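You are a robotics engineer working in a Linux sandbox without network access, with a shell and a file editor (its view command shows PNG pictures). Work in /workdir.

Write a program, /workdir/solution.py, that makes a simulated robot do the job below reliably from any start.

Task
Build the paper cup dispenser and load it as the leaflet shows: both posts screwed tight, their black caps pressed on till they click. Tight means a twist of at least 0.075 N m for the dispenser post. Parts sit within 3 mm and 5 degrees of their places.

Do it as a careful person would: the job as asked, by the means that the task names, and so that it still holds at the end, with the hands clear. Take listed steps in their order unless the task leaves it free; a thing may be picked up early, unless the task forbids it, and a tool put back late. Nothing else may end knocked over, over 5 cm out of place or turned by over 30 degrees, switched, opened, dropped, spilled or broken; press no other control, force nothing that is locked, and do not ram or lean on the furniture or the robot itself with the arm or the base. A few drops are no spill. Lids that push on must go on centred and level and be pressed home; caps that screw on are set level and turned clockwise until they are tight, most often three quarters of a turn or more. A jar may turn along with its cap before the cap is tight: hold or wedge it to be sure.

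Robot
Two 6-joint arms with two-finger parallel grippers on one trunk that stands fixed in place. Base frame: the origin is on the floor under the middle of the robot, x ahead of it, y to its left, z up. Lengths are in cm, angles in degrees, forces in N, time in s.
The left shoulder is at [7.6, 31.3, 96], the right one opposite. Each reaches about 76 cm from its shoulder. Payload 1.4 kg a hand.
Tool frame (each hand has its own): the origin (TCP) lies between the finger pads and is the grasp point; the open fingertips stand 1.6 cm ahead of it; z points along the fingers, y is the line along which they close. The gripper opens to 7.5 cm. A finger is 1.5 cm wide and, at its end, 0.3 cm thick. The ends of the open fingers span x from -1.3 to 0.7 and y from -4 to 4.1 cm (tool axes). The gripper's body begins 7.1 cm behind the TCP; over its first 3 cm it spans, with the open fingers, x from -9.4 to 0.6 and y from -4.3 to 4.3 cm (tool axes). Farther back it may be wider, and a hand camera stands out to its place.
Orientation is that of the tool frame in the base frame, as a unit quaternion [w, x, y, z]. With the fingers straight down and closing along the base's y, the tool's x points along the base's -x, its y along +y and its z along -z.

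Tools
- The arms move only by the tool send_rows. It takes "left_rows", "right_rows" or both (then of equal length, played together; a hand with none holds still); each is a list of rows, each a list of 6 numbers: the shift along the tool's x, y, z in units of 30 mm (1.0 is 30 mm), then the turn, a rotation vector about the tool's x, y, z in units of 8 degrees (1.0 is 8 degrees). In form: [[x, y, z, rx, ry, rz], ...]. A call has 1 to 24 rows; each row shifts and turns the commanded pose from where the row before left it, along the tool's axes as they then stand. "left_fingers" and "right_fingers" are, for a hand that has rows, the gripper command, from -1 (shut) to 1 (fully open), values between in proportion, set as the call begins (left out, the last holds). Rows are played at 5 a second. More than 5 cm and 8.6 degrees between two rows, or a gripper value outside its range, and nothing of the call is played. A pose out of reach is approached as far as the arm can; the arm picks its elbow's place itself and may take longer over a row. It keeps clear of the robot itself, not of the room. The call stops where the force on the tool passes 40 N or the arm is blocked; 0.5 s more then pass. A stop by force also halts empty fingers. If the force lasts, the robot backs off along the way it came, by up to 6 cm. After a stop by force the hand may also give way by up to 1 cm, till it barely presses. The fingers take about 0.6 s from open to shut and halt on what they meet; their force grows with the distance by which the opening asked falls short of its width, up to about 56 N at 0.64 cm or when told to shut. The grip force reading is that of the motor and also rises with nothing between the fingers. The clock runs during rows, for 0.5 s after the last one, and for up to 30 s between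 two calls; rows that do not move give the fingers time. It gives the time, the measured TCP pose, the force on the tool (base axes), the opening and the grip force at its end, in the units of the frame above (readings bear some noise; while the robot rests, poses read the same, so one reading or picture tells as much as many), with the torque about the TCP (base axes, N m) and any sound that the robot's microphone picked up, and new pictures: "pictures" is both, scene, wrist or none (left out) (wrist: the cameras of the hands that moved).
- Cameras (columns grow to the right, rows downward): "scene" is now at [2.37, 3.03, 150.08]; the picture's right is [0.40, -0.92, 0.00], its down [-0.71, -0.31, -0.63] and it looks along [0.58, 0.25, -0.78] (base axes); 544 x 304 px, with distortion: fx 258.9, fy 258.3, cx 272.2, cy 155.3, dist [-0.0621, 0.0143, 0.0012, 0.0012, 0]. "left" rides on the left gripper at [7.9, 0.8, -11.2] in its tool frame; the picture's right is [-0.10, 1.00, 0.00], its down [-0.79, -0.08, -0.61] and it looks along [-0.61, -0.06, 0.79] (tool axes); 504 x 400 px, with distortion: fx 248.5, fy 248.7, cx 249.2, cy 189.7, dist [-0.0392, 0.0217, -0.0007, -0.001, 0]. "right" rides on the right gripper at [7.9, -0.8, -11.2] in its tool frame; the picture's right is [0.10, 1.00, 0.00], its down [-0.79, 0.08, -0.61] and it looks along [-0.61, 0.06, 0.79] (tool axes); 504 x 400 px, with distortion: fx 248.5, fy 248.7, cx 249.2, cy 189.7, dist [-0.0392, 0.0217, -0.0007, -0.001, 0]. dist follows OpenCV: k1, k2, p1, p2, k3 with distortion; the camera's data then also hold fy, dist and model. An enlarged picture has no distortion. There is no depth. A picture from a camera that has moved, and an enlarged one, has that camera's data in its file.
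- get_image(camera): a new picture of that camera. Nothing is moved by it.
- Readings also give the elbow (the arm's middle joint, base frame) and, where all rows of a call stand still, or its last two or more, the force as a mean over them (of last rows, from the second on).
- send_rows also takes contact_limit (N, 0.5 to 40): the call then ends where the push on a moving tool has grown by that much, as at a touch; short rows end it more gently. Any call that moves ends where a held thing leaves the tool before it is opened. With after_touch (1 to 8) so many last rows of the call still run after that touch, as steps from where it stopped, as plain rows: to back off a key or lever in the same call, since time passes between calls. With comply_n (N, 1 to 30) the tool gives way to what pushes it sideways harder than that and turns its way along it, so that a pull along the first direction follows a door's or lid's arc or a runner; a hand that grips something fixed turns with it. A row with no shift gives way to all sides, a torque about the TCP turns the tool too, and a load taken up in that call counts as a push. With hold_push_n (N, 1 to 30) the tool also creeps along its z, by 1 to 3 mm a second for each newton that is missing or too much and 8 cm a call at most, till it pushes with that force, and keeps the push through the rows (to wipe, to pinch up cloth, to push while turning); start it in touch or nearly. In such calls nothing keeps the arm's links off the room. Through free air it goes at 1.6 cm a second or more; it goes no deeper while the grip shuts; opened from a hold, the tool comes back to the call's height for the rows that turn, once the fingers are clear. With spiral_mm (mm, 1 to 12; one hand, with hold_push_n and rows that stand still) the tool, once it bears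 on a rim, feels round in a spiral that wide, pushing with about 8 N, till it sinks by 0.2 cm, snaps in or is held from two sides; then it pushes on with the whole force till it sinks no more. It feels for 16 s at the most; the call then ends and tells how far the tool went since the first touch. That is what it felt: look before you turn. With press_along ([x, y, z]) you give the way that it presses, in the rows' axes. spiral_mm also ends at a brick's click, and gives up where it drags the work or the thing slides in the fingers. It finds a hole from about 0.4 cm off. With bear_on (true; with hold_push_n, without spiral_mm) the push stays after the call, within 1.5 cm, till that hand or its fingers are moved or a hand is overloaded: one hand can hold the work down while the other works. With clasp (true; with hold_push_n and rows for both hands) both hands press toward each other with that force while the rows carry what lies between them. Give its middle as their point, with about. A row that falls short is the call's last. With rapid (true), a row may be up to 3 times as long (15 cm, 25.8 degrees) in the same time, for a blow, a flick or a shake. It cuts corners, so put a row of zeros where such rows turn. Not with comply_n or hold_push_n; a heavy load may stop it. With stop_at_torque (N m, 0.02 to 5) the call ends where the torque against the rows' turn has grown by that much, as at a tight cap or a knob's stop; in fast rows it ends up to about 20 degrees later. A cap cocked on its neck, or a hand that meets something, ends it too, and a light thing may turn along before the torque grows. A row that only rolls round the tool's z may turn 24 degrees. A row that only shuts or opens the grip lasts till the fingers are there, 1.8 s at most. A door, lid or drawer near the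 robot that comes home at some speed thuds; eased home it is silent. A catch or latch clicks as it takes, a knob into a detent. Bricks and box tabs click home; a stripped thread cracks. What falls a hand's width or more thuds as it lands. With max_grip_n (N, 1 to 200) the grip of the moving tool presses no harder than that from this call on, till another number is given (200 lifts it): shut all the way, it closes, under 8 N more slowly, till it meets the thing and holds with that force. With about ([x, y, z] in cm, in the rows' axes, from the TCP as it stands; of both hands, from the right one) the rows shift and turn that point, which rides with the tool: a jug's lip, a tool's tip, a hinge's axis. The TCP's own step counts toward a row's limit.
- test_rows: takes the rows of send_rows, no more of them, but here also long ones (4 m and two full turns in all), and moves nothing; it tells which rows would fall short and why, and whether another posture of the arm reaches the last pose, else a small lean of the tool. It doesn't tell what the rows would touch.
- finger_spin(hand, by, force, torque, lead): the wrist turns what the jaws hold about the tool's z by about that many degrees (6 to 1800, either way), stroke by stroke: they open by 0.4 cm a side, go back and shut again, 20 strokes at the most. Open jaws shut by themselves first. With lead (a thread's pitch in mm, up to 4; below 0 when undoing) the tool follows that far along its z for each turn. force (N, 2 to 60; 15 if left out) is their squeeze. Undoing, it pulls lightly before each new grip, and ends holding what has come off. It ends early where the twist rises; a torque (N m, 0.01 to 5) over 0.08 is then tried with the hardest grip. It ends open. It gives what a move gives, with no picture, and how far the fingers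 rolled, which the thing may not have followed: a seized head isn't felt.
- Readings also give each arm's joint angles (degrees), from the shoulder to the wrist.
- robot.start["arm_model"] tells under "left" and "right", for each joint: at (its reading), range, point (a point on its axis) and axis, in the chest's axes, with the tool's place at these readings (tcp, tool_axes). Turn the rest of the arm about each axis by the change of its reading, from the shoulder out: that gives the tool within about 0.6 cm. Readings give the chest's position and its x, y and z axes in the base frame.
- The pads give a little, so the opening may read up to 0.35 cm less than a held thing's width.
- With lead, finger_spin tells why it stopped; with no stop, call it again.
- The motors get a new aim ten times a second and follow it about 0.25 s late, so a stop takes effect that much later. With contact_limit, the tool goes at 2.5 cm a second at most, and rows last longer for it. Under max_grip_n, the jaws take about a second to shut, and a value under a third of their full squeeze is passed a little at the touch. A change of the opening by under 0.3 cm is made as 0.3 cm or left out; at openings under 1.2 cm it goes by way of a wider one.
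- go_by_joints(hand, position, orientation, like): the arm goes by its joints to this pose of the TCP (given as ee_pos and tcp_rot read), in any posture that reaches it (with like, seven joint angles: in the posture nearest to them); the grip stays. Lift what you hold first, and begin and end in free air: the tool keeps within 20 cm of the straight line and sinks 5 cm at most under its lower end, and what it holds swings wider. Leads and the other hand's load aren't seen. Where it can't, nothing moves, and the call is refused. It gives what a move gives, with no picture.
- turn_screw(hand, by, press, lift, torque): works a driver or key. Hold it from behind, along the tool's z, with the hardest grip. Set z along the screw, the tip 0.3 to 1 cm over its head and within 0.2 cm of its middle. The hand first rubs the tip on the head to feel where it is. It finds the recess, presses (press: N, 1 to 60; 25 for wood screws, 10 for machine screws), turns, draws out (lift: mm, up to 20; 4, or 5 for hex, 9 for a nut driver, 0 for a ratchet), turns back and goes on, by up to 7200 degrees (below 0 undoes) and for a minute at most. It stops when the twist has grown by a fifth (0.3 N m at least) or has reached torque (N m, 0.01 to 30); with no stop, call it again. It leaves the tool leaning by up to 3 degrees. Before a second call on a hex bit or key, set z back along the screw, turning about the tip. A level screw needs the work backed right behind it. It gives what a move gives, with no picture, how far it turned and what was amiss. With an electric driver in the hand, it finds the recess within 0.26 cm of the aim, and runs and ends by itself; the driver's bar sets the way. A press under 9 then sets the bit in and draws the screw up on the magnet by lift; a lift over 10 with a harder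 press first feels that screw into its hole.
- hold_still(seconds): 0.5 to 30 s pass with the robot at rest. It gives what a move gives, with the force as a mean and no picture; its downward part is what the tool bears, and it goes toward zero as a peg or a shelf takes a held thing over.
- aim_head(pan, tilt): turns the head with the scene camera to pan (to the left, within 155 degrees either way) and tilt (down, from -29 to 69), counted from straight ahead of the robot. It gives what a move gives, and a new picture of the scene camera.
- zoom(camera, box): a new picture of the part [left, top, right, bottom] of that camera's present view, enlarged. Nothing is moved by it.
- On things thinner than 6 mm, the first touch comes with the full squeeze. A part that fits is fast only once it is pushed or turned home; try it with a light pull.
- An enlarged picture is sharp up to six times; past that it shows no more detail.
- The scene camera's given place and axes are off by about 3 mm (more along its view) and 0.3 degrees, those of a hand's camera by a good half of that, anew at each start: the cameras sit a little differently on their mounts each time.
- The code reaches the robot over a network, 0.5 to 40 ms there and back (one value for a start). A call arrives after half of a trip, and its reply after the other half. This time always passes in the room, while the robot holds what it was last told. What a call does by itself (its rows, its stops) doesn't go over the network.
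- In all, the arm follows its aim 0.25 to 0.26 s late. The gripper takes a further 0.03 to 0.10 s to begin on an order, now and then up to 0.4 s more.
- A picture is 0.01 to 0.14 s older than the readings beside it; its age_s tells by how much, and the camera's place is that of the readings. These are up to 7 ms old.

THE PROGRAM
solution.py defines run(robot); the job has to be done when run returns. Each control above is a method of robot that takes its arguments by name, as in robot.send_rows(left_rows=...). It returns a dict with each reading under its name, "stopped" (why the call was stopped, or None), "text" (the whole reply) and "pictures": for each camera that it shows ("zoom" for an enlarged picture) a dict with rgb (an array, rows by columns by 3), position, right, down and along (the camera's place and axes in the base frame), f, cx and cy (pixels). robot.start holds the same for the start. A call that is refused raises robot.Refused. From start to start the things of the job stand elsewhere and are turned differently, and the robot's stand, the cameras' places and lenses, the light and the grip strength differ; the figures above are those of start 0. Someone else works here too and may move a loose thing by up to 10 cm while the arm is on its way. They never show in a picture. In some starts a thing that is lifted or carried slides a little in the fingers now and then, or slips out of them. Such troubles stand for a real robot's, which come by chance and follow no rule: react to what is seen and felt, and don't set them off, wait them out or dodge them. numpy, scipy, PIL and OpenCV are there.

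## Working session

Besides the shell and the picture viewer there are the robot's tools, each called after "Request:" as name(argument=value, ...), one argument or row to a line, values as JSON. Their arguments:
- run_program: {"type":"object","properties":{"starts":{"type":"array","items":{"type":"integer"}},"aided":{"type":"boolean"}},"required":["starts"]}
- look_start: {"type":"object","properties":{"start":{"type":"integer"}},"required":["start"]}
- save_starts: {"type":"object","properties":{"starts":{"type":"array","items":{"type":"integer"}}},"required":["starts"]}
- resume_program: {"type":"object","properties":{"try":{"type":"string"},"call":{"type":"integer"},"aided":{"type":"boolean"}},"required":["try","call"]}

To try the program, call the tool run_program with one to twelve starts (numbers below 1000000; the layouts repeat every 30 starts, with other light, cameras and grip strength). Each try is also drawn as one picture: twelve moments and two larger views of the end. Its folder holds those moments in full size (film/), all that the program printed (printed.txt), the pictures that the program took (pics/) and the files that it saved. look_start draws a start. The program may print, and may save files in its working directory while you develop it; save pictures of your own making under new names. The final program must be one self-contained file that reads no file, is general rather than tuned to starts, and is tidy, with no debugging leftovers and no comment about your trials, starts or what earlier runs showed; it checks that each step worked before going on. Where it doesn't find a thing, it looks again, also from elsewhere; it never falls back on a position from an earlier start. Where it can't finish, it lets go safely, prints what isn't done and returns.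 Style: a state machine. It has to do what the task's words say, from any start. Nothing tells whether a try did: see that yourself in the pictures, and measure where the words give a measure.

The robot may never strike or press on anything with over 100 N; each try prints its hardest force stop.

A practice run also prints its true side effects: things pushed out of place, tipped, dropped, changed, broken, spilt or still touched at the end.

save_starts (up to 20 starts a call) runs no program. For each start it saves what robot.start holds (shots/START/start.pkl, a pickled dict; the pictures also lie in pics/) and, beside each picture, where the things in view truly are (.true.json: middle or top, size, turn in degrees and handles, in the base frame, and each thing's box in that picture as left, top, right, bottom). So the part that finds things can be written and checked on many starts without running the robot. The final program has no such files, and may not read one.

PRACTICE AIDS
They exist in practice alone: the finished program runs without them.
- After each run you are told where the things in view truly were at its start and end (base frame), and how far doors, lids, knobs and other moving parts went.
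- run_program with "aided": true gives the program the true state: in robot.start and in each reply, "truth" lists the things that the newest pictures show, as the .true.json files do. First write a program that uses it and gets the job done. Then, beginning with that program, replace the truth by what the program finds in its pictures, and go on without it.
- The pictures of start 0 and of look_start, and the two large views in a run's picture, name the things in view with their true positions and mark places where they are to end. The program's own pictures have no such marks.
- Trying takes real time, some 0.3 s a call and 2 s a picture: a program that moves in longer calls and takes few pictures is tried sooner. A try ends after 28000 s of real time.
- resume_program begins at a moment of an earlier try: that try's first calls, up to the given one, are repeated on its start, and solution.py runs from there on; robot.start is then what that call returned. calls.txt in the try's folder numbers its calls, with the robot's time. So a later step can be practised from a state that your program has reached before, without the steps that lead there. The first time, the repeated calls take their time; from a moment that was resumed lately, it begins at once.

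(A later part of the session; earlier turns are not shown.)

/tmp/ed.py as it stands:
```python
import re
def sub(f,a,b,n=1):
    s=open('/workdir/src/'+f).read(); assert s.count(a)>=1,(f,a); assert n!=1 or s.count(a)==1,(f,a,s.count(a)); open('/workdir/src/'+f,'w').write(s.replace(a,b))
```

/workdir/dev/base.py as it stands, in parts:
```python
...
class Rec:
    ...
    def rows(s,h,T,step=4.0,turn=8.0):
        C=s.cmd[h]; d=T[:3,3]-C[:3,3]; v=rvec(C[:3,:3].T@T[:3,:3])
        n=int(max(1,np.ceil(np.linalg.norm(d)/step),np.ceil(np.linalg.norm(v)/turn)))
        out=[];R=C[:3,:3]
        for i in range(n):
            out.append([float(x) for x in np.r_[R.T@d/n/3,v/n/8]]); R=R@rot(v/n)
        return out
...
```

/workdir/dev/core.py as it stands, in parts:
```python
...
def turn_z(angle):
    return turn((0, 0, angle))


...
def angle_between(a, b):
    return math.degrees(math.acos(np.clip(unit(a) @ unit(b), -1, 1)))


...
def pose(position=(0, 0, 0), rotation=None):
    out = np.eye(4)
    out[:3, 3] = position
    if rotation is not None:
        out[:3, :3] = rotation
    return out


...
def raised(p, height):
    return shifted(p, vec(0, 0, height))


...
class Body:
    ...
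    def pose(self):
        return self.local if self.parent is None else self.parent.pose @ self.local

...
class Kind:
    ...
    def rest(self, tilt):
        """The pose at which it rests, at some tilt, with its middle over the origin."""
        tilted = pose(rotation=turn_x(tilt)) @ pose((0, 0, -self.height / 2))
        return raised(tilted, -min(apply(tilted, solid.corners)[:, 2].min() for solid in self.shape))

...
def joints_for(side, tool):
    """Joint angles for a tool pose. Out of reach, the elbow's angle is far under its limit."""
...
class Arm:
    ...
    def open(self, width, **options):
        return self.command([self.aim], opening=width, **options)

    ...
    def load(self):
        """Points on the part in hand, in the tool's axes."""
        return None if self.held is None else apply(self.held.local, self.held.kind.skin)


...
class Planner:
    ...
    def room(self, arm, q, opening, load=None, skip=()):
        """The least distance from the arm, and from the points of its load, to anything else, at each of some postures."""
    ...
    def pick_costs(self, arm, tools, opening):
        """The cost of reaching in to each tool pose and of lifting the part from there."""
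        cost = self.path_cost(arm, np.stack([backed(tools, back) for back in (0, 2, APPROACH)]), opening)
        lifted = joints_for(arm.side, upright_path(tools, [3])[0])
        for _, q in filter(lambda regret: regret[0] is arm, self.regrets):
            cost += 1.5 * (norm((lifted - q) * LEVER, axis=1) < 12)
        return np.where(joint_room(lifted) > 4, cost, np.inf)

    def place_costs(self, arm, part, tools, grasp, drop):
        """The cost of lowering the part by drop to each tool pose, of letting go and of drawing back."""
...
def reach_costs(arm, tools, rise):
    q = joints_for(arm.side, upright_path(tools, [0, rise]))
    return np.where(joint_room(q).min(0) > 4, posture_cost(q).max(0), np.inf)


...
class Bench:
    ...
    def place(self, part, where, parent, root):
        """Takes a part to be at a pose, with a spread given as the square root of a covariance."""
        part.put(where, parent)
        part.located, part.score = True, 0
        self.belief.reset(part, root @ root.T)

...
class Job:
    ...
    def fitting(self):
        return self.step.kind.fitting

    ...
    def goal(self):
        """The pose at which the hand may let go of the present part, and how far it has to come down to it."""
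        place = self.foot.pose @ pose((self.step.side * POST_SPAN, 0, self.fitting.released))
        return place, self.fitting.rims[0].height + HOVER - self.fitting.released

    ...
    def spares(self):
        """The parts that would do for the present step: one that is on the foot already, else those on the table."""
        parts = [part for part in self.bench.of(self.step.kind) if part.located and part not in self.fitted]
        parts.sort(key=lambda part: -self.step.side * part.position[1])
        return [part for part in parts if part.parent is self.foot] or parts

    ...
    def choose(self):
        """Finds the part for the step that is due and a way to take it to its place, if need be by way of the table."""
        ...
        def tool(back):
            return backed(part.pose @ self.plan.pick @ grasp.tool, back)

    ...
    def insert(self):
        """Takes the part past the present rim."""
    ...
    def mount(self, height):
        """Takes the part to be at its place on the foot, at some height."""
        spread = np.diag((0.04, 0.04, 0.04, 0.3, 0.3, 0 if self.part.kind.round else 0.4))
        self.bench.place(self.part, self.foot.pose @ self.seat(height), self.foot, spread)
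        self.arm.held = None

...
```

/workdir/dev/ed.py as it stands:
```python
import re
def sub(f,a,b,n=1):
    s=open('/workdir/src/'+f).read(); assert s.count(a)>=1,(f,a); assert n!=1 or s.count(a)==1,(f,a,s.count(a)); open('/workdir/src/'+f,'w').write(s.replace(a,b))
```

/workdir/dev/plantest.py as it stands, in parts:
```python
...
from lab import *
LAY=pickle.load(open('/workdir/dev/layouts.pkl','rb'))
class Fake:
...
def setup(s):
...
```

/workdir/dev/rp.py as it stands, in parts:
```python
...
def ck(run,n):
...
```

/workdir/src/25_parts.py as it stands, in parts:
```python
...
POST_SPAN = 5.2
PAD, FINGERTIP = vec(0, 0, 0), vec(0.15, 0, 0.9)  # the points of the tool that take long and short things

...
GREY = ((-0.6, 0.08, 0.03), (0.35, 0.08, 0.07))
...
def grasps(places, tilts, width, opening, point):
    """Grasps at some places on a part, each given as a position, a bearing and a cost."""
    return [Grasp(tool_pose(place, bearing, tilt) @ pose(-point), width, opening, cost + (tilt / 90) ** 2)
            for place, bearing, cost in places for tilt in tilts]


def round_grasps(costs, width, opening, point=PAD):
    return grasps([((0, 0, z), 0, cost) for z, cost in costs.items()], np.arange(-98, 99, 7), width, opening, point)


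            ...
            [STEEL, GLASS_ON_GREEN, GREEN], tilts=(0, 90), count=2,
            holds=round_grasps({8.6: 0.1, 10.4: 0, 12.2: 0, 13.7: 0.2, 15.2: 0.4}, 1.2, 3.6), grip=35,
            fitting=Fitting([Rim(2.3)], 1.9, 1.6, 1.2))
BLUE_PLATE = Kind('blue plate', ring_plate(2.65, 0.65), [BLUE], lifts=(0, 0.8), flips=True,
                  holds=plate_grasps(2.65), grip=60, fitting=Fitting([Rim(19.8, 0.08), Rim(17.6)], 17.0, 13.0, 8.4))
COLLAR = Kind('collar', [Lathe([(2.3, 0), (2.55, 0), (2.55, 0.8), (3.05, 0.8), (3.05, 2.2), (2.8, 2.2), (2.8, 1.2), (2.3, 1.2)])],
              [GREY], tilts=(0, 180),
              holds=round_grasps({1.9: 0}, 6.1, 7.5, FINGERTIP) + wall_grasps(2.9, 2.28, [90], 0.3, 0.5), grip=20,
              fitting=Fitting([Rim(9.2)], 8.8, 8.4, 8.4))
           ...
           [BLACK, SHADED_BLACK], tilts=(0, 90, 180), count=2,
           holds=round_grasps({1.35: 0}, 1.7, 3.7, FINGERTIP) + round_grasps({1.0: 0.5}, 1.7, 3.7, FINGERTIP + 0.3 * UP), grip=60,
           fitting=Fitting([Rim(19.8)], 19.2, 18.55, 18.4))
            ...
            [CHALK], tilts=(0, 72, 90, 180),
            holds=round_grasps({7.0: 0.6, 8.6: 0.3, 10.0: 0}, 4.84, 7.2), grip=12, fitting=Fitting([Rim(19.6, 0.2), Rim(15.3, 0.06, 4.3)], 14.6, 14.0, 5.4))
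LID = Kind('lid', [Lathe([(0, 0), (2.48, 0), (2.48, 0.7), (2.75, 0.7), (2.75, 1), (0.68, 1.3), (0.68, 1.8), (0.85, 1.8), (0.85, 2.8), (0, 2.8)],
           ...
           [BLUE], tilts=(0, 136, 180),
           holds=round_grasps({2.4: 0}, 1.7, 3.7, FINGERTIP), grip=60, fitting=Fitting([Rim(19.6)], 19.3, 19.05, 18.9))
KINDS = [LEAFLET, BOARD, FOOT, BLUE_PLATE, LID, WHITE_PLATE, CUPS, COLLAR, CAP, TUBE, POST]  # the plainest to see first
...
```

```bash
cd /workdir; sleep 60; cat o1.txt; cat src/20_shapes.py | sed -n 1,212p
```

```text
# ---------------------------------------------------------------- shapes
# A shape is a list of solids. Each solid tells how far points are from it and which edges
# it shows to an eye.

CELL = 0.025


def distance_grid(outlines, holes=(), border=1.5):
    """Signed distance to a plane figure on a grid, and the grid's origin."""
    low = np.vstack(outlines).min(0) - border
    size = ((np.vstack(outlines).max(0) + border - low) / CELL).astype(int) + 1
    mask = np.zeros(size[::-1], np.uint8)
    for figures, value in ((outlines, 1), (holes, 0)):
        for figure in figures:
            cv2.fillPoly(mask, [np.round((figure - low) / CELL * 16).astype(np.int32)], value, shift=4)
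    grid = ndimage.distance_transform_edt(1 - mask) - ndimage.distance_transform_edt(mask)
    return (grid * CELL).astype(np.float32), low


def grid_distance(grid, low, a, b):
    column, row = (a - low[0]) / CELL + 0.5, (b - low[1]) / CELL + 0.5
    c, r = np.clip(column, 0, grid.shape[1] - 1), np.clip(row, 0, grid.shape[0] - 1)
    return grid[r.astype(int), c.astype(int)] + np.hypot(column - c, row - r) * CELL


def circle(x, y, radius, start=0.0, end=360.0, count=48):
    a = np.radians(np.linspace(start, end, count, endpoint=end - start < 360))
    return np.c_[x + radius * np.cos(a), y + radius * np.sin(a)]


def along_outline(outline, z, spacing):
    """Evenly spaced points and tangents on a closed outline."""
    closed = np.vstack([outline, outline[:1]])
    sides = np.diff(closed, axis=0)
    length = np.r_[0, np.cumsum(norm(sides, axis=1))]
    count = max(8, int(length[-1] / spacing))
    s = (np.arange(count) + 0.5) * length[-1] / count
    points = np.c_[np.interp(s, length, closed[:, 0]), np.interp(s, length, closed[:, 1]), np.full(count, z)]
    return points, np.c_[sides[np.searchsorted(length, s) - 1], np.zeros(count)]


class Lathe:
    """A solid of revolution. The profile lists (radius, z); edges are those of its corners that show."""

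    def __init__(self, profile, edges=None, at=(0.0, 0.0), clear=False):
        self.profile, self.at, self.clear = np.array(profile, float), vec(*at, 0), clear
        self.rings = self.profile if edges is None else self.profile[list(edges)]
        self.rings = self.rings[self.rings[:, 0] > 0]
        self.grid, self.origin = distance_grid([self.profile, self.profile * (-1, 1)])
        radius = self.profile[:, 0].max()
        self.low = self.at + (-radius, -radius, self.profile[:, 1].min())
        self.high = self.at + (radius, radius, self.profile[:, 1].max())
        self.corners = np.vstack([np.c_[circle(*at, r, count=24), np.full(24, z)] for r, z in self.profile])

    def distance(self, p):
        radius = np.hypot(p[..., 0] - self.at[0], p[..., 1] - self.at[1])
        return grid_distance(self.grid, self.origin, radius, p[..., 2])

    def edges(self, eye, spacing):
        for radius, z in self.rings:
            a = np.linspace(0, 2 * np.pi, max(10, int(2 * np.pi * radius / spacing)), endpoint=False)
            yield (self.at + np.c_[radius * np.cos(a), radius * np.sin(a), np.full(len(a), z)],
                   np.c_[-np.sin(a), np.cos(a), np.zeros(len(a))])
        eye = eye - self.at
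        for (r0, z0), (r1, z1) in zip(self.profile, self.profile[1:]):
            if z1 - z0 < 0.3 or min(r0, r1) <= 0:
                continue
            cosine = (r0 + (r1 - r0) / (z1 - z0) * (eye[2] - z0)) / max(norm(eye[:2]), 1e-6)
            if abs(cosine) >= 1:
                continue
            count = max(2, int((z1 - z0) / spacing))
            share = (np.arange(count)[:, None] + 0.5) / count
            for sign in (-1, 1):
                out = heading(azimuth(eye) + sign * math.degrees(math.acos(cosine)))
                line = (r1 - r0) * out + (z1 - z0) * UP
                yield self.at + r0 * out + z0 * UP + share * line, np.tile(line, (count, 1))


class Slab:
    """A flat figure with holes, between two heights."""
    clear = False

    def __init__(self, outline, holes, bottom, top):
        self.outlines, self.bottom, self.top = [outline] + list(holes), bottom, top
        self.grid, self.origin = distance_grid([outline], holes)
        self.low, self.high = np.r_[outline.min(0), bottom], np.r_[outline.max(0), top]
        self.corners = np.vstack([np.c_[outline, np.full(len(outline), z)] for z in (bottom, top)])

    def distance(self, p):
        flat = grid_distance(self.grid, self.origin, p[..., 0], p[..., 1])
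        upright = np.maximum(self.bottom - p[..., 2], p[..., 2] - self.top)
        return np.where((flat > 0) & (upright > 0), np.hypot(flat, upright), np.maximum(flat, upright))

    def edges(self, eye, spacing):
        for outline in self.outlines:
            for z in (self.bottom, self.top):
                yield along_outline(outline, z, spacing)


class Hull:
    """The convex hull of some points. It hides things and is in the way, but has no edges to fit."""
    clear = False

    def __init__(self, corners):
        self.corners = np.array(corners, float)
        self.planes = np.unique(ConvexHull(self.corners).equations.round(5), axis=0)
        self.low, self.high = self.corners.min(0), self.corners.max(0)

    def distance(self, p):
        return (p @ self.planes[:, :3].T + self.planes[:, 3]).max(-1)

    def edges(self, eye, spacing):
        return ()


class Balls:
    """Some spheres, given as rows of x, y, z and radius."""
    clear = False

    def __init__(self, balls):
        self.balls = balls
        self.low, self.high = (balls[:, :3] - balls[:, 3:]).min(0), (balls[:, :3] + balls[:, 3:]).max(0)

    def distance(self, p):
        return (cdist(p.reshape(-1, 3), self.balls[:, :3]) - self.balls[:, 3]).min(1).reshape(p.shape[:-1])


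def box(x, y, z):
    return Hull(list(itertools.product(x, y, z)))


def rounded_rectangle(length, width, radius):
    x, y = length / 2 - radius, width / 2 - radius
    corners = ((x, y, 0), (-x, y, 90), (-x, -y, 180), (x, -y, 270))
    return np.vstack([circle(cx, cy, radius, a, a + 90, 9) for cx, cy, a in corners])


def blocked(points, eye, solid, margin):
    """Which points the solid hides from the eye; all in the solid's own frame."""
    ray = eye - points
    length = norm(ray, axis=1)
    ray = ray / length[:, None]
    pad = max(margin, 0)
    safe = np.where(np.abs(ray) < 1e-6, 1e-6, ray)
    a, b = (solid.low - pad - points) / safe, (solid.high + pad - points) / safe
    enter = np.maximum(np.minimum(a, b).max(1), 0.03)
    leave = np.minimum(np.maximum(a, b).min(1), length)
    hit = np.flatnonzero(leave > enter)
    out = np.zeros(len(points), bool)
    if len(hit):
        t = enter[hit, None] + (leave - enter)[hit, None] * np.linspace(0.01, 1, 28) ** 1.5
        out[hit] = (solid.distance(points[hit, None] + t[..., None] * ray[hit, None]) < margin).any(1)
    return out


class Body:
    """Something with a pose in its parent's frame, and perhaps a shape."""

    def __init__(self, name, local, shape=(), parent=None):
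        self.name, self.local, self.shape, self.parent = name, local, shape, parent

    @property
    def pose(self):
        return self.local if self.parent is None else self.parent.pose @ self.local

    @property
    def position(self):
        return self.pose[:3, 3]

    def put(self, world, parent=None):
        self.parent = parent
        self.local = world.copy() if parent is None else inverse(parent.pose) @ world

    def basis(self):
        """The steps of the body that its terms in the filter stand for."""
        return np.eye(6)

    def correct(self, change):
        self.local = self.local @ twist(change)

    def corners(self, heights=None):
        """The corners of the box round the body, or round its stretch between two heights."""
        ranges = np.c_[np.min([s.low for s in self.shape], 0), np.max([s.high for s in self.shape], 0)]
        return apply(self.pose, list(itertools.product(ranges[0], ranges[1], heights or ranges[2])))

    def rides_on(self, other):
        return self is other or (self.parent is not None and self.parent.rides_on(other))

    def distance(self, points):
        local = apply(inverse(self.pose), points)
        return np.min([solid.distance(local) for solid in self.shape], axis=0)

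    def hides(self, points, eye, margin):
        back = inverse(self.pose)
        points, eye = apply(back, points), apply(back, eye)
        out = np.zeros(len(points), bool)
        for solid in self.shape:
            if not solid.clear:
                out |= blocked(points, eye, solid, margin)
        return out


def skin_and_core(shape):
    """Points spread over a shape's surface, and a few spread over its inside."""
    low, high = np.min([s.low for s in shape], 0), np.max([s.high for s in shape], 0)
    lines = [np.linspace(a, b, int((b - a) / 0.15) + 2) for a, b in zip(low, high)]
    grid = np.stack(np.meshgrid(*lines), -1).reshape(-1, 3)
    depth = np.min([solid.distance(grid) for solid in shape], 0)
    skin, core = grid[np.abs(depth) < 0.07], grid[depth < max(0.5 * depth.min(), -0.3)]
    skin = skin[np.argsort(-norm(skin - (low + high) / 2, axis=1))]
    skin = skin[np.unique(np.floor(skin / 0.9), axis=0, return_index=True)[1]]
    return skin, np.random.default_rng(0).choice(core, 48)
```

```bash
cd /workdir; cat o1.txt; pkill -f droptest; cat > t.py <<'E'
import sys; sys.path.insert(0,'dev')
from ed import sub
sub('25_parts.py','''def round_grasps(costs, width, opening, point=PAD):
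    return grasps([((0, 0, z), 0, cost) for z, cost in costs.items()], np.arange(-98, 99, 7), width, opening, point)
''','''def round_grasps(costs, width, opening, point=PAD, widest=98):
    """Grasps across a round part, given as costs by height, at all tilts up to the widest."""
    return grasps([((0, 0, z), 0, cost) for z, cost in costs.items()], np.arange(-widest, widest + 1, 7), width, opening, point)
''')
sub('25_parts.py','''PAD, FINGERTIP = vec(0, 0, 0), vec(0.15, 0, 0.9)  # the points of the tool that take long and short things''',
'''PAD, FINGERTIP, NAIL = vec(0, 0, 0), vec(0.15, 0, 0.9), vec(0.15, 0, 1.2)  # the points of the tool that take long, short and low things''')
sub('25_parts.py','''            holds=round_grasps({8.6: 0.1, 10.4: 0, 12.2: 0, 13.7: 0.2, 15.2: 0.4}, 1.2, 3.6), grip=35,
''','''            holds=round_grasps({8.6: 0.1, 10.4: 0, 12.2: 0, 13.7: 0.2, 15.2: 0.4}, 1.2, 3.6)
            + round_grasps({8.6: 2, 12.2: 2}, 1.2, 3.6, NAIL, 140), grip=35,
''')
sub('25_parts.py','''round_grasps({1.0: 0.5}, 1.7, 3.7, FINGERTIP + 0.3 * UP)''','''round_grasps({1.0: 0.5}, 1.7, 3.7, NAIL, 154)''')
sub('25_parts.py','''            holds=round_grasps({7.0: 0.6, 8.6: 0.3, 10.0: 0}, 4.84, 7.2), grip=12, fitting''','''            holds=round_grasps({7.0: 0.6, 8.6: 0.3, 10.0: 0}, 4.84, 7.2) + round_grasps({5.6: 1}, 4.84, 7.2, widest=154), grip=12,
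            fitting''')
sub('25_parts.py','''           holds=round_grasps({2.4: 0}, 1.7, 3.7, FINGERTIP), grip=60, fitting''','''           holds=round_grasps({2.4: 0}, 1.7, 3.7, FINGERTIP) + round_grasps({0.9: 2}, 5.5, 7.5, FINGERTIP, 154), grip=60,
           fitting''')
sub('25_parts.py','''              [GREY], tilts=(0, 180),
              holds=round_grasps({1.9: 0}, 6.1, 7.5, FINGERTIP) + wall''','''              [GREY], tilts=(0, 90, 180),
              holds=round_grasps({1.9: 0}, 6.1, 7.5, FINGERTIP) + round_grasps({1.3: 1.5}, 6.1, 7.5, FINGERTIP, 154)
              + wall''')
E
python t.py; export OMP_NUM_THREADS=1; python dev/plantest.py 13; (timeout 500 python dev/droptest.py 5 4:90 3:180 0:90 2:0  > o1.txt 2>&1 &) ; timeout 500 python dev/droptest.py 5 6:90 6:180 8:90 9:136 9:180 > o2.txt 2>&1; sleep 5; cat o1.txt o2.txt
```

```text
post 90 (38,31,93)** 21s | (60,-30,-120)** 24s | (35,18,-78)** 34s | (37,13,61)** 21s | (61,-1,-135)** 35s
blue plate 0 (62,1,-34)l2.4/34 0s | (64,-2,-134)** 10s | (55,28,96)l2.9/27 0s | (60,25,130)l2.4/27 0s | (35,-7,145)l2.9/49 0s
13 [50.  3.] pos:l0.1/27 pos:r0.1/27 blu:l0.8/21 col:l1.0/-42 tub:l0.2/34 whi:r5.3/0>>(33,0,0) whi:l2.4/21 cap:l0.6/21 cap:r0.6/27 cup:r0.4/56 lid:l0.6/34 6s
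cap 90 (56,-23,-102)r2.3/56 0s | (45,-7,-65)r2.2/70 0s | (36,-16,-78)r1.9/63 0s | (58,-24,-170)r4.3/-49 4s | (51,22,85)l2.1/56 0s
cap 180 (61,43,26)** 7s | (38,16,-138)** 12s | (51,-19,-61)r8.6/-126>90>r2.5/70 3s | (51,16,6)r8.4/-126>90>r2.1/63 3s | (59,26,166)** 7s
cups 90 (48,31,-39)l1.6/91 0s | (37,-14,-76)r0.9/56 0s | (37,-2,179)l3.2/-63 0s | (50,33,101)l0.9/49 0s | (53,25,141)l2.3/-56 0s
lid 136 (43,20,159)** 2s | (38,-6,44)** 2s | (42,15,-12)** 1s | (65,6,-107)** 2s | (55,43,-63)** 1s
lid 180 (59,0,15)** 1s | (58,35,-128)** 1s | (39,31,-48)** 1s | (52,17,-106)** 1s | (61,-17,-95)** 1s
```

```bash
cd /workdir; cat > t.py <<'E'
import sys; sys.path.insert(0,'dev')
from droptest import *
job=setup(13); k=9
for q in STEPS[:k]:
    job.step=q; job.part=job.spares()[0]; job.plan=Transfer(0,None,job.arms['left'],None,None,None); job.mount(q.kind.fitting.seat); job.fitted.append(job.part)
job.step=STEPS[k]; c=job.spares()[0]; kind=c.kind; P=job.planner
c.put(pose((45,-20,73.8),turn_z(-60))@LID.rest(136)); print(c.pose[:3,2],c.middle)
starts = np.array([c.pose @ side @ turned for side in kind.sides for turned in kind.turns])
target,drop=job.goal(); ends=target@np.array(kind.turns)
arm=job.arms['right']
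for g in kind.grasps:
  if g.width>5:
    f=[reach_costs(arm, places @ g.tool, rise) for places, rise in ((starts, 3), (ends, drop))]
    pc=P.pick_costs(arm,starts@g.tool,g.opening); pl=P.place_costs(arm,c,ends@g.tool,g,drop)
    T=starts@g.tool; k=np.argmin(T[:,2,2]); q=joints_for('right',T[k][None])
    print('t%4.0f'%(angle_between(g.tool[:3,2],-UP)*np.sign(g.tool[0,2])),'reach %.1f %.1f'%(f[0].min(),f[1].min()),'pick %.1f place %.1f'%(pc.min(),pl.min()),q.round(),P.room(arm,q,g.opening).round(2),P.room(arm,q,g.opening,skip=[c]).round(2))
E
OMP_NUM_THREADS=1 python t.py | awk 'NR%2==1'; cat o1.txt
```

```text
[-0.6  -0.35 -0.72] [ 45.   -20.    75.42]
t-147 reach 0.0 inf pick 0.1 place inf [[17. 64. 59. 68. -2. 13.]] [1.] [1.27]
t-133 reach 0.0 inf pick 0.0 place inf [[16. 49. 85. 44.  1. 14.]] [1.] [1.25]
t-119 reach 0.0 inf pick 0.0 place inf [[ 14.  38. 105.  21.   5.  15.]] [1.] [1.15]
t-105 reach 0.0 inf pick 0.0 place inf [[ 12.  31. 122.  -3.   9.  15.]] [1.] [1.1]
t -91 reach 0.0 inf pick 0.1 place inf [[ 10.  29. 136. -29.  14.  14.]] [1.] [1.1]
t -77 reach 0.0 3.1 pick 1.7 place inf [[  8.  36. 147. -59.  19.  12.]] [0.18] [0.18]
t -63 reach 0.8 1.4 pick inf place inf [[  5.  51. 151. -93.  23.   8.]] [-3.58] [-3.58]
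t -49 reach inf 1.1 pick inf place inf [[   4.   70.  146. -123.   26.    1.]] [-7.08] [-7.08]
t -35 reach inf 2.2 pick inf place inf [[   3.   87.  135. -144.   27.   -6.]] [-10.09] [-10.09]
t -21 reach inf inf pick inf place inf [[   3.   99.  120. -157.   24.  -12.]] [-12.44] [-12.44]
t  -7 reach inf inf pick inf place inf [[   4.  109.  102. -163.   20.  -17.]] [-15.16] [-15.16]
t   7 reach inf inf pick inf place inf [[   9.  123.   69. -143.   16.  166.]] [-22.13] [-22.13]
t  21 reach inf inf pick inf place inf [[   7.  113.   93. -143.   21.  170.]] [-19.24] [-19.24]
t  35 reach inf 0.0 pick inf place inf [[   5.  104.  112. -138.   25.  175.]] [-16.16] [-16.16]
t  49 reach inf 0.0 pick inf place inf [[   3.   92.  129. -128.   27. -178.]] [-12.13] [-12.13]
t  63 reach inf 0.0 pick inf place inf [[   3.   78.  142. -111.   26. -171.]] [-7.34] [-7.34]
t  77 reach 1.5 0.0 pick inf place inf [[   4.   60.  149.  -85.   22. -166.]] [-2.12] [-2.12]
t  91 reach 1.2 0.0 pick inf place inf [[   5.   42.  149.  -53.   17. -162.]] [-0.17] [-0.17]
t 105 reach 1.1 inf pick inf place inf [[   8.   31.  141.  -22.   11. -160.]] [1.] [1.3]
t 119 reach 0.9 inf pick inf place inf [[  10.   30.  129.    5.    6. -161.]] [1.] [1.27]
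t 133 reach 0.9 inf pick inf place inf [[  12.   34.  113.   30.    1. -162.]] [1.] [1.28]
t 147 reach 2.0 inf pick inf place inf [[  14.   43.   95.   53.   -3. -164.]] [1.] [1.19]
tube 90 (46,33,-49)l1.2/77 0s | (64,-7,-67)** 32s | (48,33,87)l1.0/56 0s | (65,5,-128)** 31s | (57,30,-81)l1.2/56 0s
```

```bash
cd /workdir; cat > t.py <<'E'
import sys; sys.path.insert(0,'dev')
from ed import sub
sub('25_parts.py','''           holds=round_grasps({2.4: 0}, 1.7, 3.7, FINGERTIP) + round_grasps({0.9: 2}, 5.5, 7.5, FINGERTIP, 154), grip=60,
           fitting''','''           holds=round_grasps({2.4: 0}, 1.7, 3.7, FINGERTIP), grip=60, fitting''')
sub('25_parts.py','''              [GREY], tilts=(0, 90, 180),
              holds=round_grasps({1.9: 0}, 6.1, 7.5, FINGERTIP) + round_grasps({1.3: 1.5}, 6.1, 7.5, FINGERTIP, 154)
              + wall''','''              [GREY], tilts=(0, 180),
              holds=round_grasps({1.9: 0}, 6.1, 7.5, FINGERTIP) + wall''')
import pickle
L=pickle.load(open('/workdir/dev/layouts.pkl','rb'))
for k in sorted(L):
    o=['%s %s t%d'%(t['name'].split()[-1],t['centre'],t['tilt']) for t in L[k] if t.get('tilt',0)>5 and 'leaflet' not in t['name']]
    if o: print(k,o)
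from rp import *
j=ck('026_start179',758); j.bench.examine=lambda p:None
for _ in range(3):
    t0=time.time(); j.choose(); t=j.plan; print(t.arm.side,t.cost,t.grasp.tool[:3,3],angle_between(t.grasp.tool[:3,2],-UP)*np.sign(t.grasp.tool[0,2]),t.direct,t.place[:3,3],t.place[:3,2],time.time()-t0)
    if t.direct: break
    j.part.put(raised(t.place,-0.05))
E
OMP_NUM_THREADS=1 python t.py; cat o1.txt
```

```text
0 ['tube [69.2, 39.4, 78.4] t11']
2 ['cap [48.0, 23.9, 73.8] t87']
3 ['tube [64.8, 16.6, 78.4] t10', 'cap [39.9, -9.9, 73.8] t87']
4 ['tube [68.3, 29.1, 75.7] t90']
5 ['stack [54.8, -1.7, 75.4] t90']
6 ['cap [29.4, 34.5, 73.8] t87']
8 ['tube [70.8, 11.8, 75.7] t90', 'cap [38.0, 17.0, 73.8] t87', 'cap [38.2, -18.6, 73.8] t87']
9 ['cap [32.9, 33.0, 73.8] t90']
10 ['cap [39.7, -10.6, 73.8] t87']
11 ['tube [68.8, 25.5, 75.7] t90', 'cap [34.5, -0.8, 73.8] t87']
15 ['tube [70.0, 21.1, 78.4] t11']
16 ['cap [37.2, 34.3, 73.8] t90']
18 ['tube [66.2, 16.8, 76.8] t76', 'cap [33.4, 26.2, 73.8] t90']
23 ['cap [28.3, 25.6, 73.8] t87']
24 ['stack [56.3, 12.4, 75.4] t90']
29 ['stack [66.9, -9.1, 76.5] t70', 'cap [33.1, -0.1, 73.8] t90']
right 6.718255902669462 [0.  0.  5.6] 112.0 False [ 42.51 -15.    76.27] [ 1. -0.  0.] 2.9280312061309814
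right 1.2922547882807218 [ 0.  0. 10.] 98.0 True [50.34 12.19 86.94] [ 0.01 -0.    1.  ] 0.10513663291931152
tube 90 (46,33,-49)l1.2/77 0s | (64,-7,-67)** 32s | (48,33,87)l1.0/56 0s | (65,5,-128)** 31s | (57,30,-81)l1.2/56 0s
collar 180 (52,32,70)l10.8/147>90>l1.5/56 3s | (41,30,51)l9.9/140>90>r1.6/56 4s | (65,-21,90)** 7s | (53,-29,15)r10.0/147>90>l2.0/77 3s | (36,-2,29)r10.0/147>90>l1.9/-56 3s
```

```bash
cd /workdir; cat > t.py <<'E'
import pickle,glob,sys,numpy as np
from scipy.spatial.transform import Rotation as Ro
def rot(q): return Ro.from_quat([q[1],q[2],q[3],q[0]])
for d in sorted(sum([glob.glob('/workdir/runs/%s*'%a) for a in ['023','024','025','026']],[])):
    L=pickle.load(open(d+'/log.pkl','rb'))['log']; rows={}
    for i,e in enumerate(L):
        a=e['args']; r=e['reply']
        if 'stop_at_torque' in a and r.get('truth'):
            side='left' if 'left_rows' in a else 'right'; p=np.array(r[side+'_ee_pos'])
            def yaw(r):
                ts=[x for x in r['truth'] if 'dispenser post' in x['name']]; f=[x for x in r['truth'] if 'foot' in x['name']]
                t=min(ts,key=lambda x:np.hypot(*(x['centre'][:2]-p[:2]))); return t['yaw']-f[0]['yaw'],t['centre'][1]>f[0]['centre'][1],t['foot_top_z'][0]-73
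            try: y0,k,_=yaw(L[i-1]['reply']); y1,_,z=yaw(r)
            except Exception: continue
            h=np.degrees((rot(r[side+'_tcp_rot'])*rot(L[i-1]['reply'][side+'_tcp_rot']).inv()).magnitude())
            rows.setdefault(k,[]).append((y0,y1,bool(r['stopped']),h,z))
    for k,R in rows.items():
        tot=0; out=[]; last=R[0][0]; H=0; done=0
        for y0,y1,st,h,z in R:
            tot+=(last-y1+20)%360-20; last=y1; H+=h
            if tot>1380 and done<4 or st and done<4: out.append('%d/%d%s'%(tot,H,'S' if st else '')); done+=tot>1380
        print(d.split('_')[-1],'L' if k else 'R','z %.1f'%R[0][4],' '.join(out))
E
python t.py
```

```text
start107 L z 1.6 1434/1490 1438/1585S 1440/1664S
start107 R z 1.6 1435/1490 1435/1609 1436/1728 1437/1847
start110 L z 1.6 1440/1462S 1441/1549S
start110 R z 1.6 1392/1397 1439/1457S 1438/1530S
start111 L z 1.6 1434/1453S 1440/1521S
start111 R z 1.6 1430/1447S 1440/1518S
start91 L z 1.6 1440/1492 1440/1555S 1438/1632S
start91 R z 1.6 216/248S 1437/1486S 1439/1545STraceback (most recent call last):
  File "/workdir/t.py", line 5, in <module>
    L=pickle.load(open(d+'/log.pkl','rb'))['log']; rows={}
                  ~~~~^^^^^^^^^^^^^^^^^^^
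FileNotFoundError: [Errno 2] No such file or directory: '/workdir/runs/024_start91/log.pkl'
```

```bash
cd /workdir; sed -i "s/'024',//" t.py; python t.py | tail -16; cat src/30_fit.py
```

```text
start128 L z 1.6 149/149S 1431/1464 1440/1543S 1440/1662 1439/1740S
start128 R z 1.6 917/928S 1064/1074S 1400/1420 1424/1446S 1432/1456S
start143 L z 1.6 1438/1489 1438/1583S 1440/1703 1439/1805S
start143 R z 1.6 1435/1455S 1441/1524S
start144 L z 1.6 1434/1453S 1441/1527S
start144 R z 1.6 1386/1393 1440/1450S 1440/1466S
start149 L z 1.6 1437/1441S 1438/1505S
start149 R z 1.6 1433/1448 1442/1503S 1442/1557S
start133 L z 1.6 1428/1445S 1434/1524S 1441/1607S
start133 R z 1.6 1432/1466S 1437/1585 1440/1704 1440/1823
start138 L z 1.6 353/353S 780/783S 1087/1089S 1430/1429S 1440/1454S 1438/1524S 1440/1594S
start138 R z 1.6 1435/1456S 1440/1521S 1439/1601S
start173 L z 1.6 1437/1492 1440/1611 1440/1731 1440/1812S
start173 R z 1.6 1435/1493 1439/1585S 1439/1654S
start179 L z 1.6 1434/1466 1441/1559S 1440/1629S
start179 R z 1.6 1386/1395 1435/1463 1441/1531 1441/1570S
# ---------------------------------------------------------------- fitting shapes to pictures

CHANNELS = np.float32([[0.58, -1.8, -1.0], [0.58, 1.8, -1.0], [0.58, 0, 2.0]])  # brightness and two hues, which bear less noise


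class Picture:
    """An undistorted picture and the body of the camera that took it."""

    def __init__(self, data, camera, blockers=()):
        self.rgb, self.f, self.centre = data['rgb'], data['f'], vec(data['cx'], data['cy']) - 0.5
        self.camera, self.blockers = camera, list(blockers)
        self.size = vec(self.rgb.shape[1], self.rgb.shape[0])
        level = max(float(np.percentile(self.rgb[::4, ::4], 75)), 40.0)
        self.smooth = cv2.GaussianBlur(np.sqrt((self.rgb.astype(np.float32) + 6) / level) * 100 @ CHANNELS, (0, 0), 0.9)
        self.noise = 0.15 + float(np.median(norm(np.diff(self.smooth[::5], axis=1), axis=2)))

    def project(self, points):
        local = apply(inverse(self.camera.pose), points)
        return local[..., :2] / np.maximum(local[..., 2:], 0.5) * self.f + self.centre

    def ray(self, pixels):
        flat = (np.asarray(pixels, float) - self.centre) / self.f
        return np.concatenate([flat, np.ones_like(flat[..., :1])], -1) @ self.camera.pose[:3, :3].T

    def on_level(self, pixels, z):
        """Where the rays through these pixels meet the level z."""
        eye, ray = self.camera.position, self.ray(pixels)
        return eye + ray * ((z - eye[2]) / ray[..., 2:])

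    def inside(self, pixels, border=3):
        return ((pixels > border) & (pixels < self.size - 1 - border)).all(-1)

    def sample(self, image, pixels):
        pixels = pixels.astype(np.float32)
        return cv2.remap(image, pixels[..., 0], pixels[..., 1], cv2.INTER_LINEAR, borderMode=cv2.BORDER_REPLICATE)


class Outline:
    """The edge points of one body that one picture should show."""

    def __init__(self, picture, body, others=(), pitch=7.0, screened=True):
        self.picture, self.body = picture, body
        place, camera = body.pose, picture.camera.pose
        eye = camera[:3, 3]
        middle = apply(place, (body.shape[0].low + body.shape[0].high) / 2)
        spacing = np.clip(pitch * norm(middle - eye) / picture.f, 0.08, 1.5)
        curves = [c for solid in body.shape for c in solid.edges(apply(inverse(place), eye), spacing)]
        points = apply(place, np.vstack([c[0] for c in curves]))
        tangents = np.vstack([c[1] for c in curves]) @ place[:3, :3].T
        keep = np.flatnonzero(picture.inside(picture.project(points)) & ((points - eye) @ camera[:3, 2] > 2))
        keep = keep[~body.hides(points[keep], eye, -0.03)]
        for other in others:
            if other is not body:
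                keep = keep[~other.hides(points[keep], eye, -0.03)]
        for other in picture.blockers if screened else ():
            keep = keep[~other.hides(points[keep], eye, 0.25)]
        self.curve = np.concatenate([np.full(len(c[0]), i) for i, c in enumerate(curves)])[keep]
        self.points, tangents = points[keep], tangents[keep]
        self.pixels = picture.project(self.points)
        along = picture.project(self.points + 0.01 * tangents / norm(tangents, axis=1)[:, None]) - self.pixels
        self.along = along / np.maximum(norm(along, axis=1), 1e-9)[:, None]
        self.across = self.along[:, ::-1] * (1, -1)
        local = apply(inverse(camera), self.points)
        self.scale = picture.f / local[:, 2]
        pull = np.c_[self.across, -(self.across * local[:, :2]).sum(1) / local[:, 2]]
        self.pull = (pull * self.scale[:, None]) @ camera[:3, :3].T

    def __len__(self):
        return len(self.points)

    def jacobian(self, body):
        """Pixels that each point moves across its edge for a step of the body, in the body's axes."""
        sign = int(self.body.rides_on(body)) - int(self.picture.camera.rides_on(body))
        place = body.pose
        moment = np.radians(np.cross(self.points - place[:3, 3], self.pull))
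        return sign * np.c_[self.pull @ place[:3, :3], moment @ place[:3, :3]]

    def strength(self, reach):
        """Edge strength, from 0 to 1, at whole pixel steps across each point."""
        steps = np.arange(-reach - 1, reach + 2)[None, :, None]
        grid = self.pixels[:, None] + steps * self.across[:, None]
        rows = [self.picture.sample(self.picture.smooth, grid + k * self.along[:, None]) for k in (-2.5, 0, 2.5)]
        mean = (rows[0] + rows[1] + rows[2]) / 3
        slope = norm(mean[:, 2:] - mean[:, :-2], axis=2) / 2
        slope = np.maximum(slope - norm(rows[2] - rows[0], axis=2)[:, 1:-1] / 8, 0)
        return slope * self.picture.inside(grid[:, 1:-1], 1) / self.picture.noise

    def candidates(self, reach, count):
        """Offsets and weights of the strongest edges across each point."""
        slope = self.strength(reach)
        left, mid, right = slope[:, :-2], slope[:, 1:-1], slope[:, 2:]
        peaks = np.where((mid > left) & (mid >= right), mid, 0)
        best = np.argsort(-peaks, axis=1)[:, :count]
        left, mid, right, peaks = (np.take_along_axis(a, best, 1) for a in (left, mid, right, peaks))
        fine = np.clip(0.5 * (right - left) / np.maximum(2 * mid - left - right, 1e-6), -0.5, 0.5)
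        peaks = np.maximum(peaks - 0.7, 0)
        return best + 1 - reach + fine, peaks / (peaks + 2.0)


def coarse_search(jacobian, start, offsets, weights, reach):
    """Looks, by sampling, for the step that puts most points on edges."""
    rng = np.random.default_rng(0)
    thin = slice(None, None, 1 + len(jacobian) // 500)
    jacobian, offsets, weights = jacobian[thin], offsets[thin], weights[thin]
    _, effect, ways = np.linalg.svd(jacobian, full_matrices=False)
    ways = ways[:max(1, (effect > 0.6 * math.sqrt(len(jacobian))).sum())]
    jacobian, start = (jacobian @ ways.T).astype(np.float32), ways @ start
    steps = np.arange(-reach, reach + 1)
    rows = np.arange(len(jacobian)) * len(steps)
    seeds, spread, blur = -start[None], 1.15, max(reach / 9, 1.5)
    for count, kept in ((4000, 24), (2400, 12), (1500, 6), (1200, 1)):
        table = (weights[..., None] * np.exp(-0.5 * ((steps - offsets[..., None]) / blur) ** 2)).max(1)
        table = table - 0.5 * table.mean(1, keepdims=True)
        table[:, [0, -1]] = 0
        trials = seeds[np.arange(count) % len(seeds)] + spread * rng.standard_normal((count, len(start)))
        trials[:len(seeds)] = seeds
        moves = np.clip(np.rint(trials.astype(np.float32) @ jacobian.T).astype(int) + reach, 0, 2 * reach)
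        score = table.ravel()[moves + rows].mean(1) - 0.002 * ((trials + start) ** 2).sum(1)
        seeds = trials[np.argsort(-score)[:kept]]
        spread, blur = spread * 0.36, max(blur * 0.62, 1.2)
    return seeds[0] @ ways


class Fit:
    """Moves the loose bodies until the edges of the parts lie on the edges in the pictures.

    root is a square root of the covariance of the loose bodies' poses, each in its own axes.
    """

    def __init__(self, pictures, parts, loose, root, others=(), search=True):
        self.pictures, self.parts, self.others = pictures, parts, list(parts) + [o for o in others if o not in parts]
        self.loose, self.root = loose, root
        self.priors = [body.local.copy() for body in loose]
        self.state = np.zeros(root.shape[1])
        self.covariance = np.eye(len(self.state))
        self.outlines, self.support = [], np.zeros(0)
        for reach in ([None] if search else []) + [9, 5]:
            self.improve(reach)

    def improve(self, reach):
        outlines = [Outline(picture, part, self.others) for picture in self.pictures for part in self.parts]
        self.outlines = outlines = [o for o in outlines if len(o) > 3]
        if not outlines:
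            return
        jacobian = np.vstack([np.hstack([o.jacobian(body) for body in self.loose]) for o in outlines]) @ self.root
        search = reach is None
        if search:
            reach = int(np.clip(2.8 * np.percentile(norm(jacobian, axis=1), 85), 9, 110))
        found = [o.candidates(reach, 3 + reach // 9) for o in outlines]
        offsets, weights = np.vstack([f[0] for f in found]), np.vstack([f[1] for f in found])
        scale = np.concatenate([o.scale for o in outlines])
        step = coarse_search(jacobian, self.state, offsets, weights, reach) if search else 0 * self.state
        floor = 0.6 + 0.012 * scale
        for width in np.geomspace(max(reach / 22, 2.5) if reach > 5 else 1.2, 0.5, 9):
            spread = np.hypot(floor, width)
            miss = offsets - (jacobian @ step)[:, None]
            share = weights * np.exp(-0.5 * (miss / spread[:, None]) ** 2)
            self.support = share.max(1)
            share /= share.sum(1, keepdims=True) + 0.12
            trust = share.sum(1) / spread ** 2 * 0.4
            normal = (jacobian.T * trust) @ jacobian + np.eye(len(step))
            push = jacobian.T @ ((share * miss).sum(1) / spread ** 2 * 0.4) - self.state - step
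            step = step + np.linalg.solve(normal, push)
        self.state, self.covariance = self.state + step, np.linalg.inv(normal)
        for body, prior, change in zip(self.loose, self.priors, (self.root @ self.state).reshape(-1, 6)):
            body.local = prior @ twist(change)

    def match(self, body=None):
        """Mean support, from 0 to 1, that the pictures give to a part's edges, and how many points show."""
        if not self.outlines:
            return 0.0, 0
        mine = np.concatenate([np.full(len(o), body in (None, o.body)) for o in self.outlines])
        return (float(self.support[mine].mean()) if mine.any() else 0.0), int(mine.sum())

    def undo(self):
        for body, prior in zip(self.loose, self.priors):
            body.local = prior


class Belief:
    """A Kalman filter over the poses of all bodies: hands, cameras and parts."""
    JITTER = vec(0.008, 0.008, 0.008, 0.03, 0.03, 0.03)

    def __init__(self):
        self.slots, self.covariance = {}, np.zeros((0, 0))

    def reset(self, body, spread):
        """Forgets what was known of a body. spread is a covariance or a list of standard deviations."""
        if body not in self.slots:
            self.slots[body] = slice(len(self.covariance), len(self.covariance) + len(spread))
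            self.covariance = np.pad(self.covariance, (0, len(spread)))
        self.scale(body, np.zeros(len(spread)))
        self.loosen(body, spread)

    def scale(self, body, factors):
        self.covariance[self.slots[body]] *= factors[:, None]
        self.covariance[:, self.slots[body]] *= factors

    def loosen(self, body, spread):
        slot = self.slots[body]
        self.covariance[slot, slot] += np.diag(np.square(spread)) if np.ndim(spread) == 1 else spread

    def mapping(self, bodies):
        out = np.zeros((len(bodies), 6, len(self.covariance)))
        for rows, body in zip(out, bodies):
            rows[:, self.slots[body]] = body.basis()
        return out.reshape(6 * len(bodies), -1)

    def fit(self, pictures, parts, others=(), search=True):
        """Fits parts to pictures. The result counts only once it is accepted."""
        seen = list(parts) + [picture.camera for picture in pictures]
        loose = [body for body in self.slots if any(s.rides_on(body) for s in seen)]
        mapping = self.mapping(loose)
        variances, ways = np.linalg.eigh(mapping @ self.covariance @ mapping.T + np.diag(np.tile(self.JITTER, len(loose)) ** 2))
        fit = Fit(pictures, parts, loose, ways * np.sqrt(variances), others, search)
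        fit.gain = self.covariance @ mapping.T @ ways / np.sqrt(variances)
        return fit

    def accept(self, fit):
        fit.undo()
        change = fit.gain @ fit.state
        self.covariance = self.covariance - fit.gain @ (np.eye(len(fit.state)) - fit.covariance) @ fit.gain.T
        for body, slot in self.slots.items():
            body.correct(change[slot])
```

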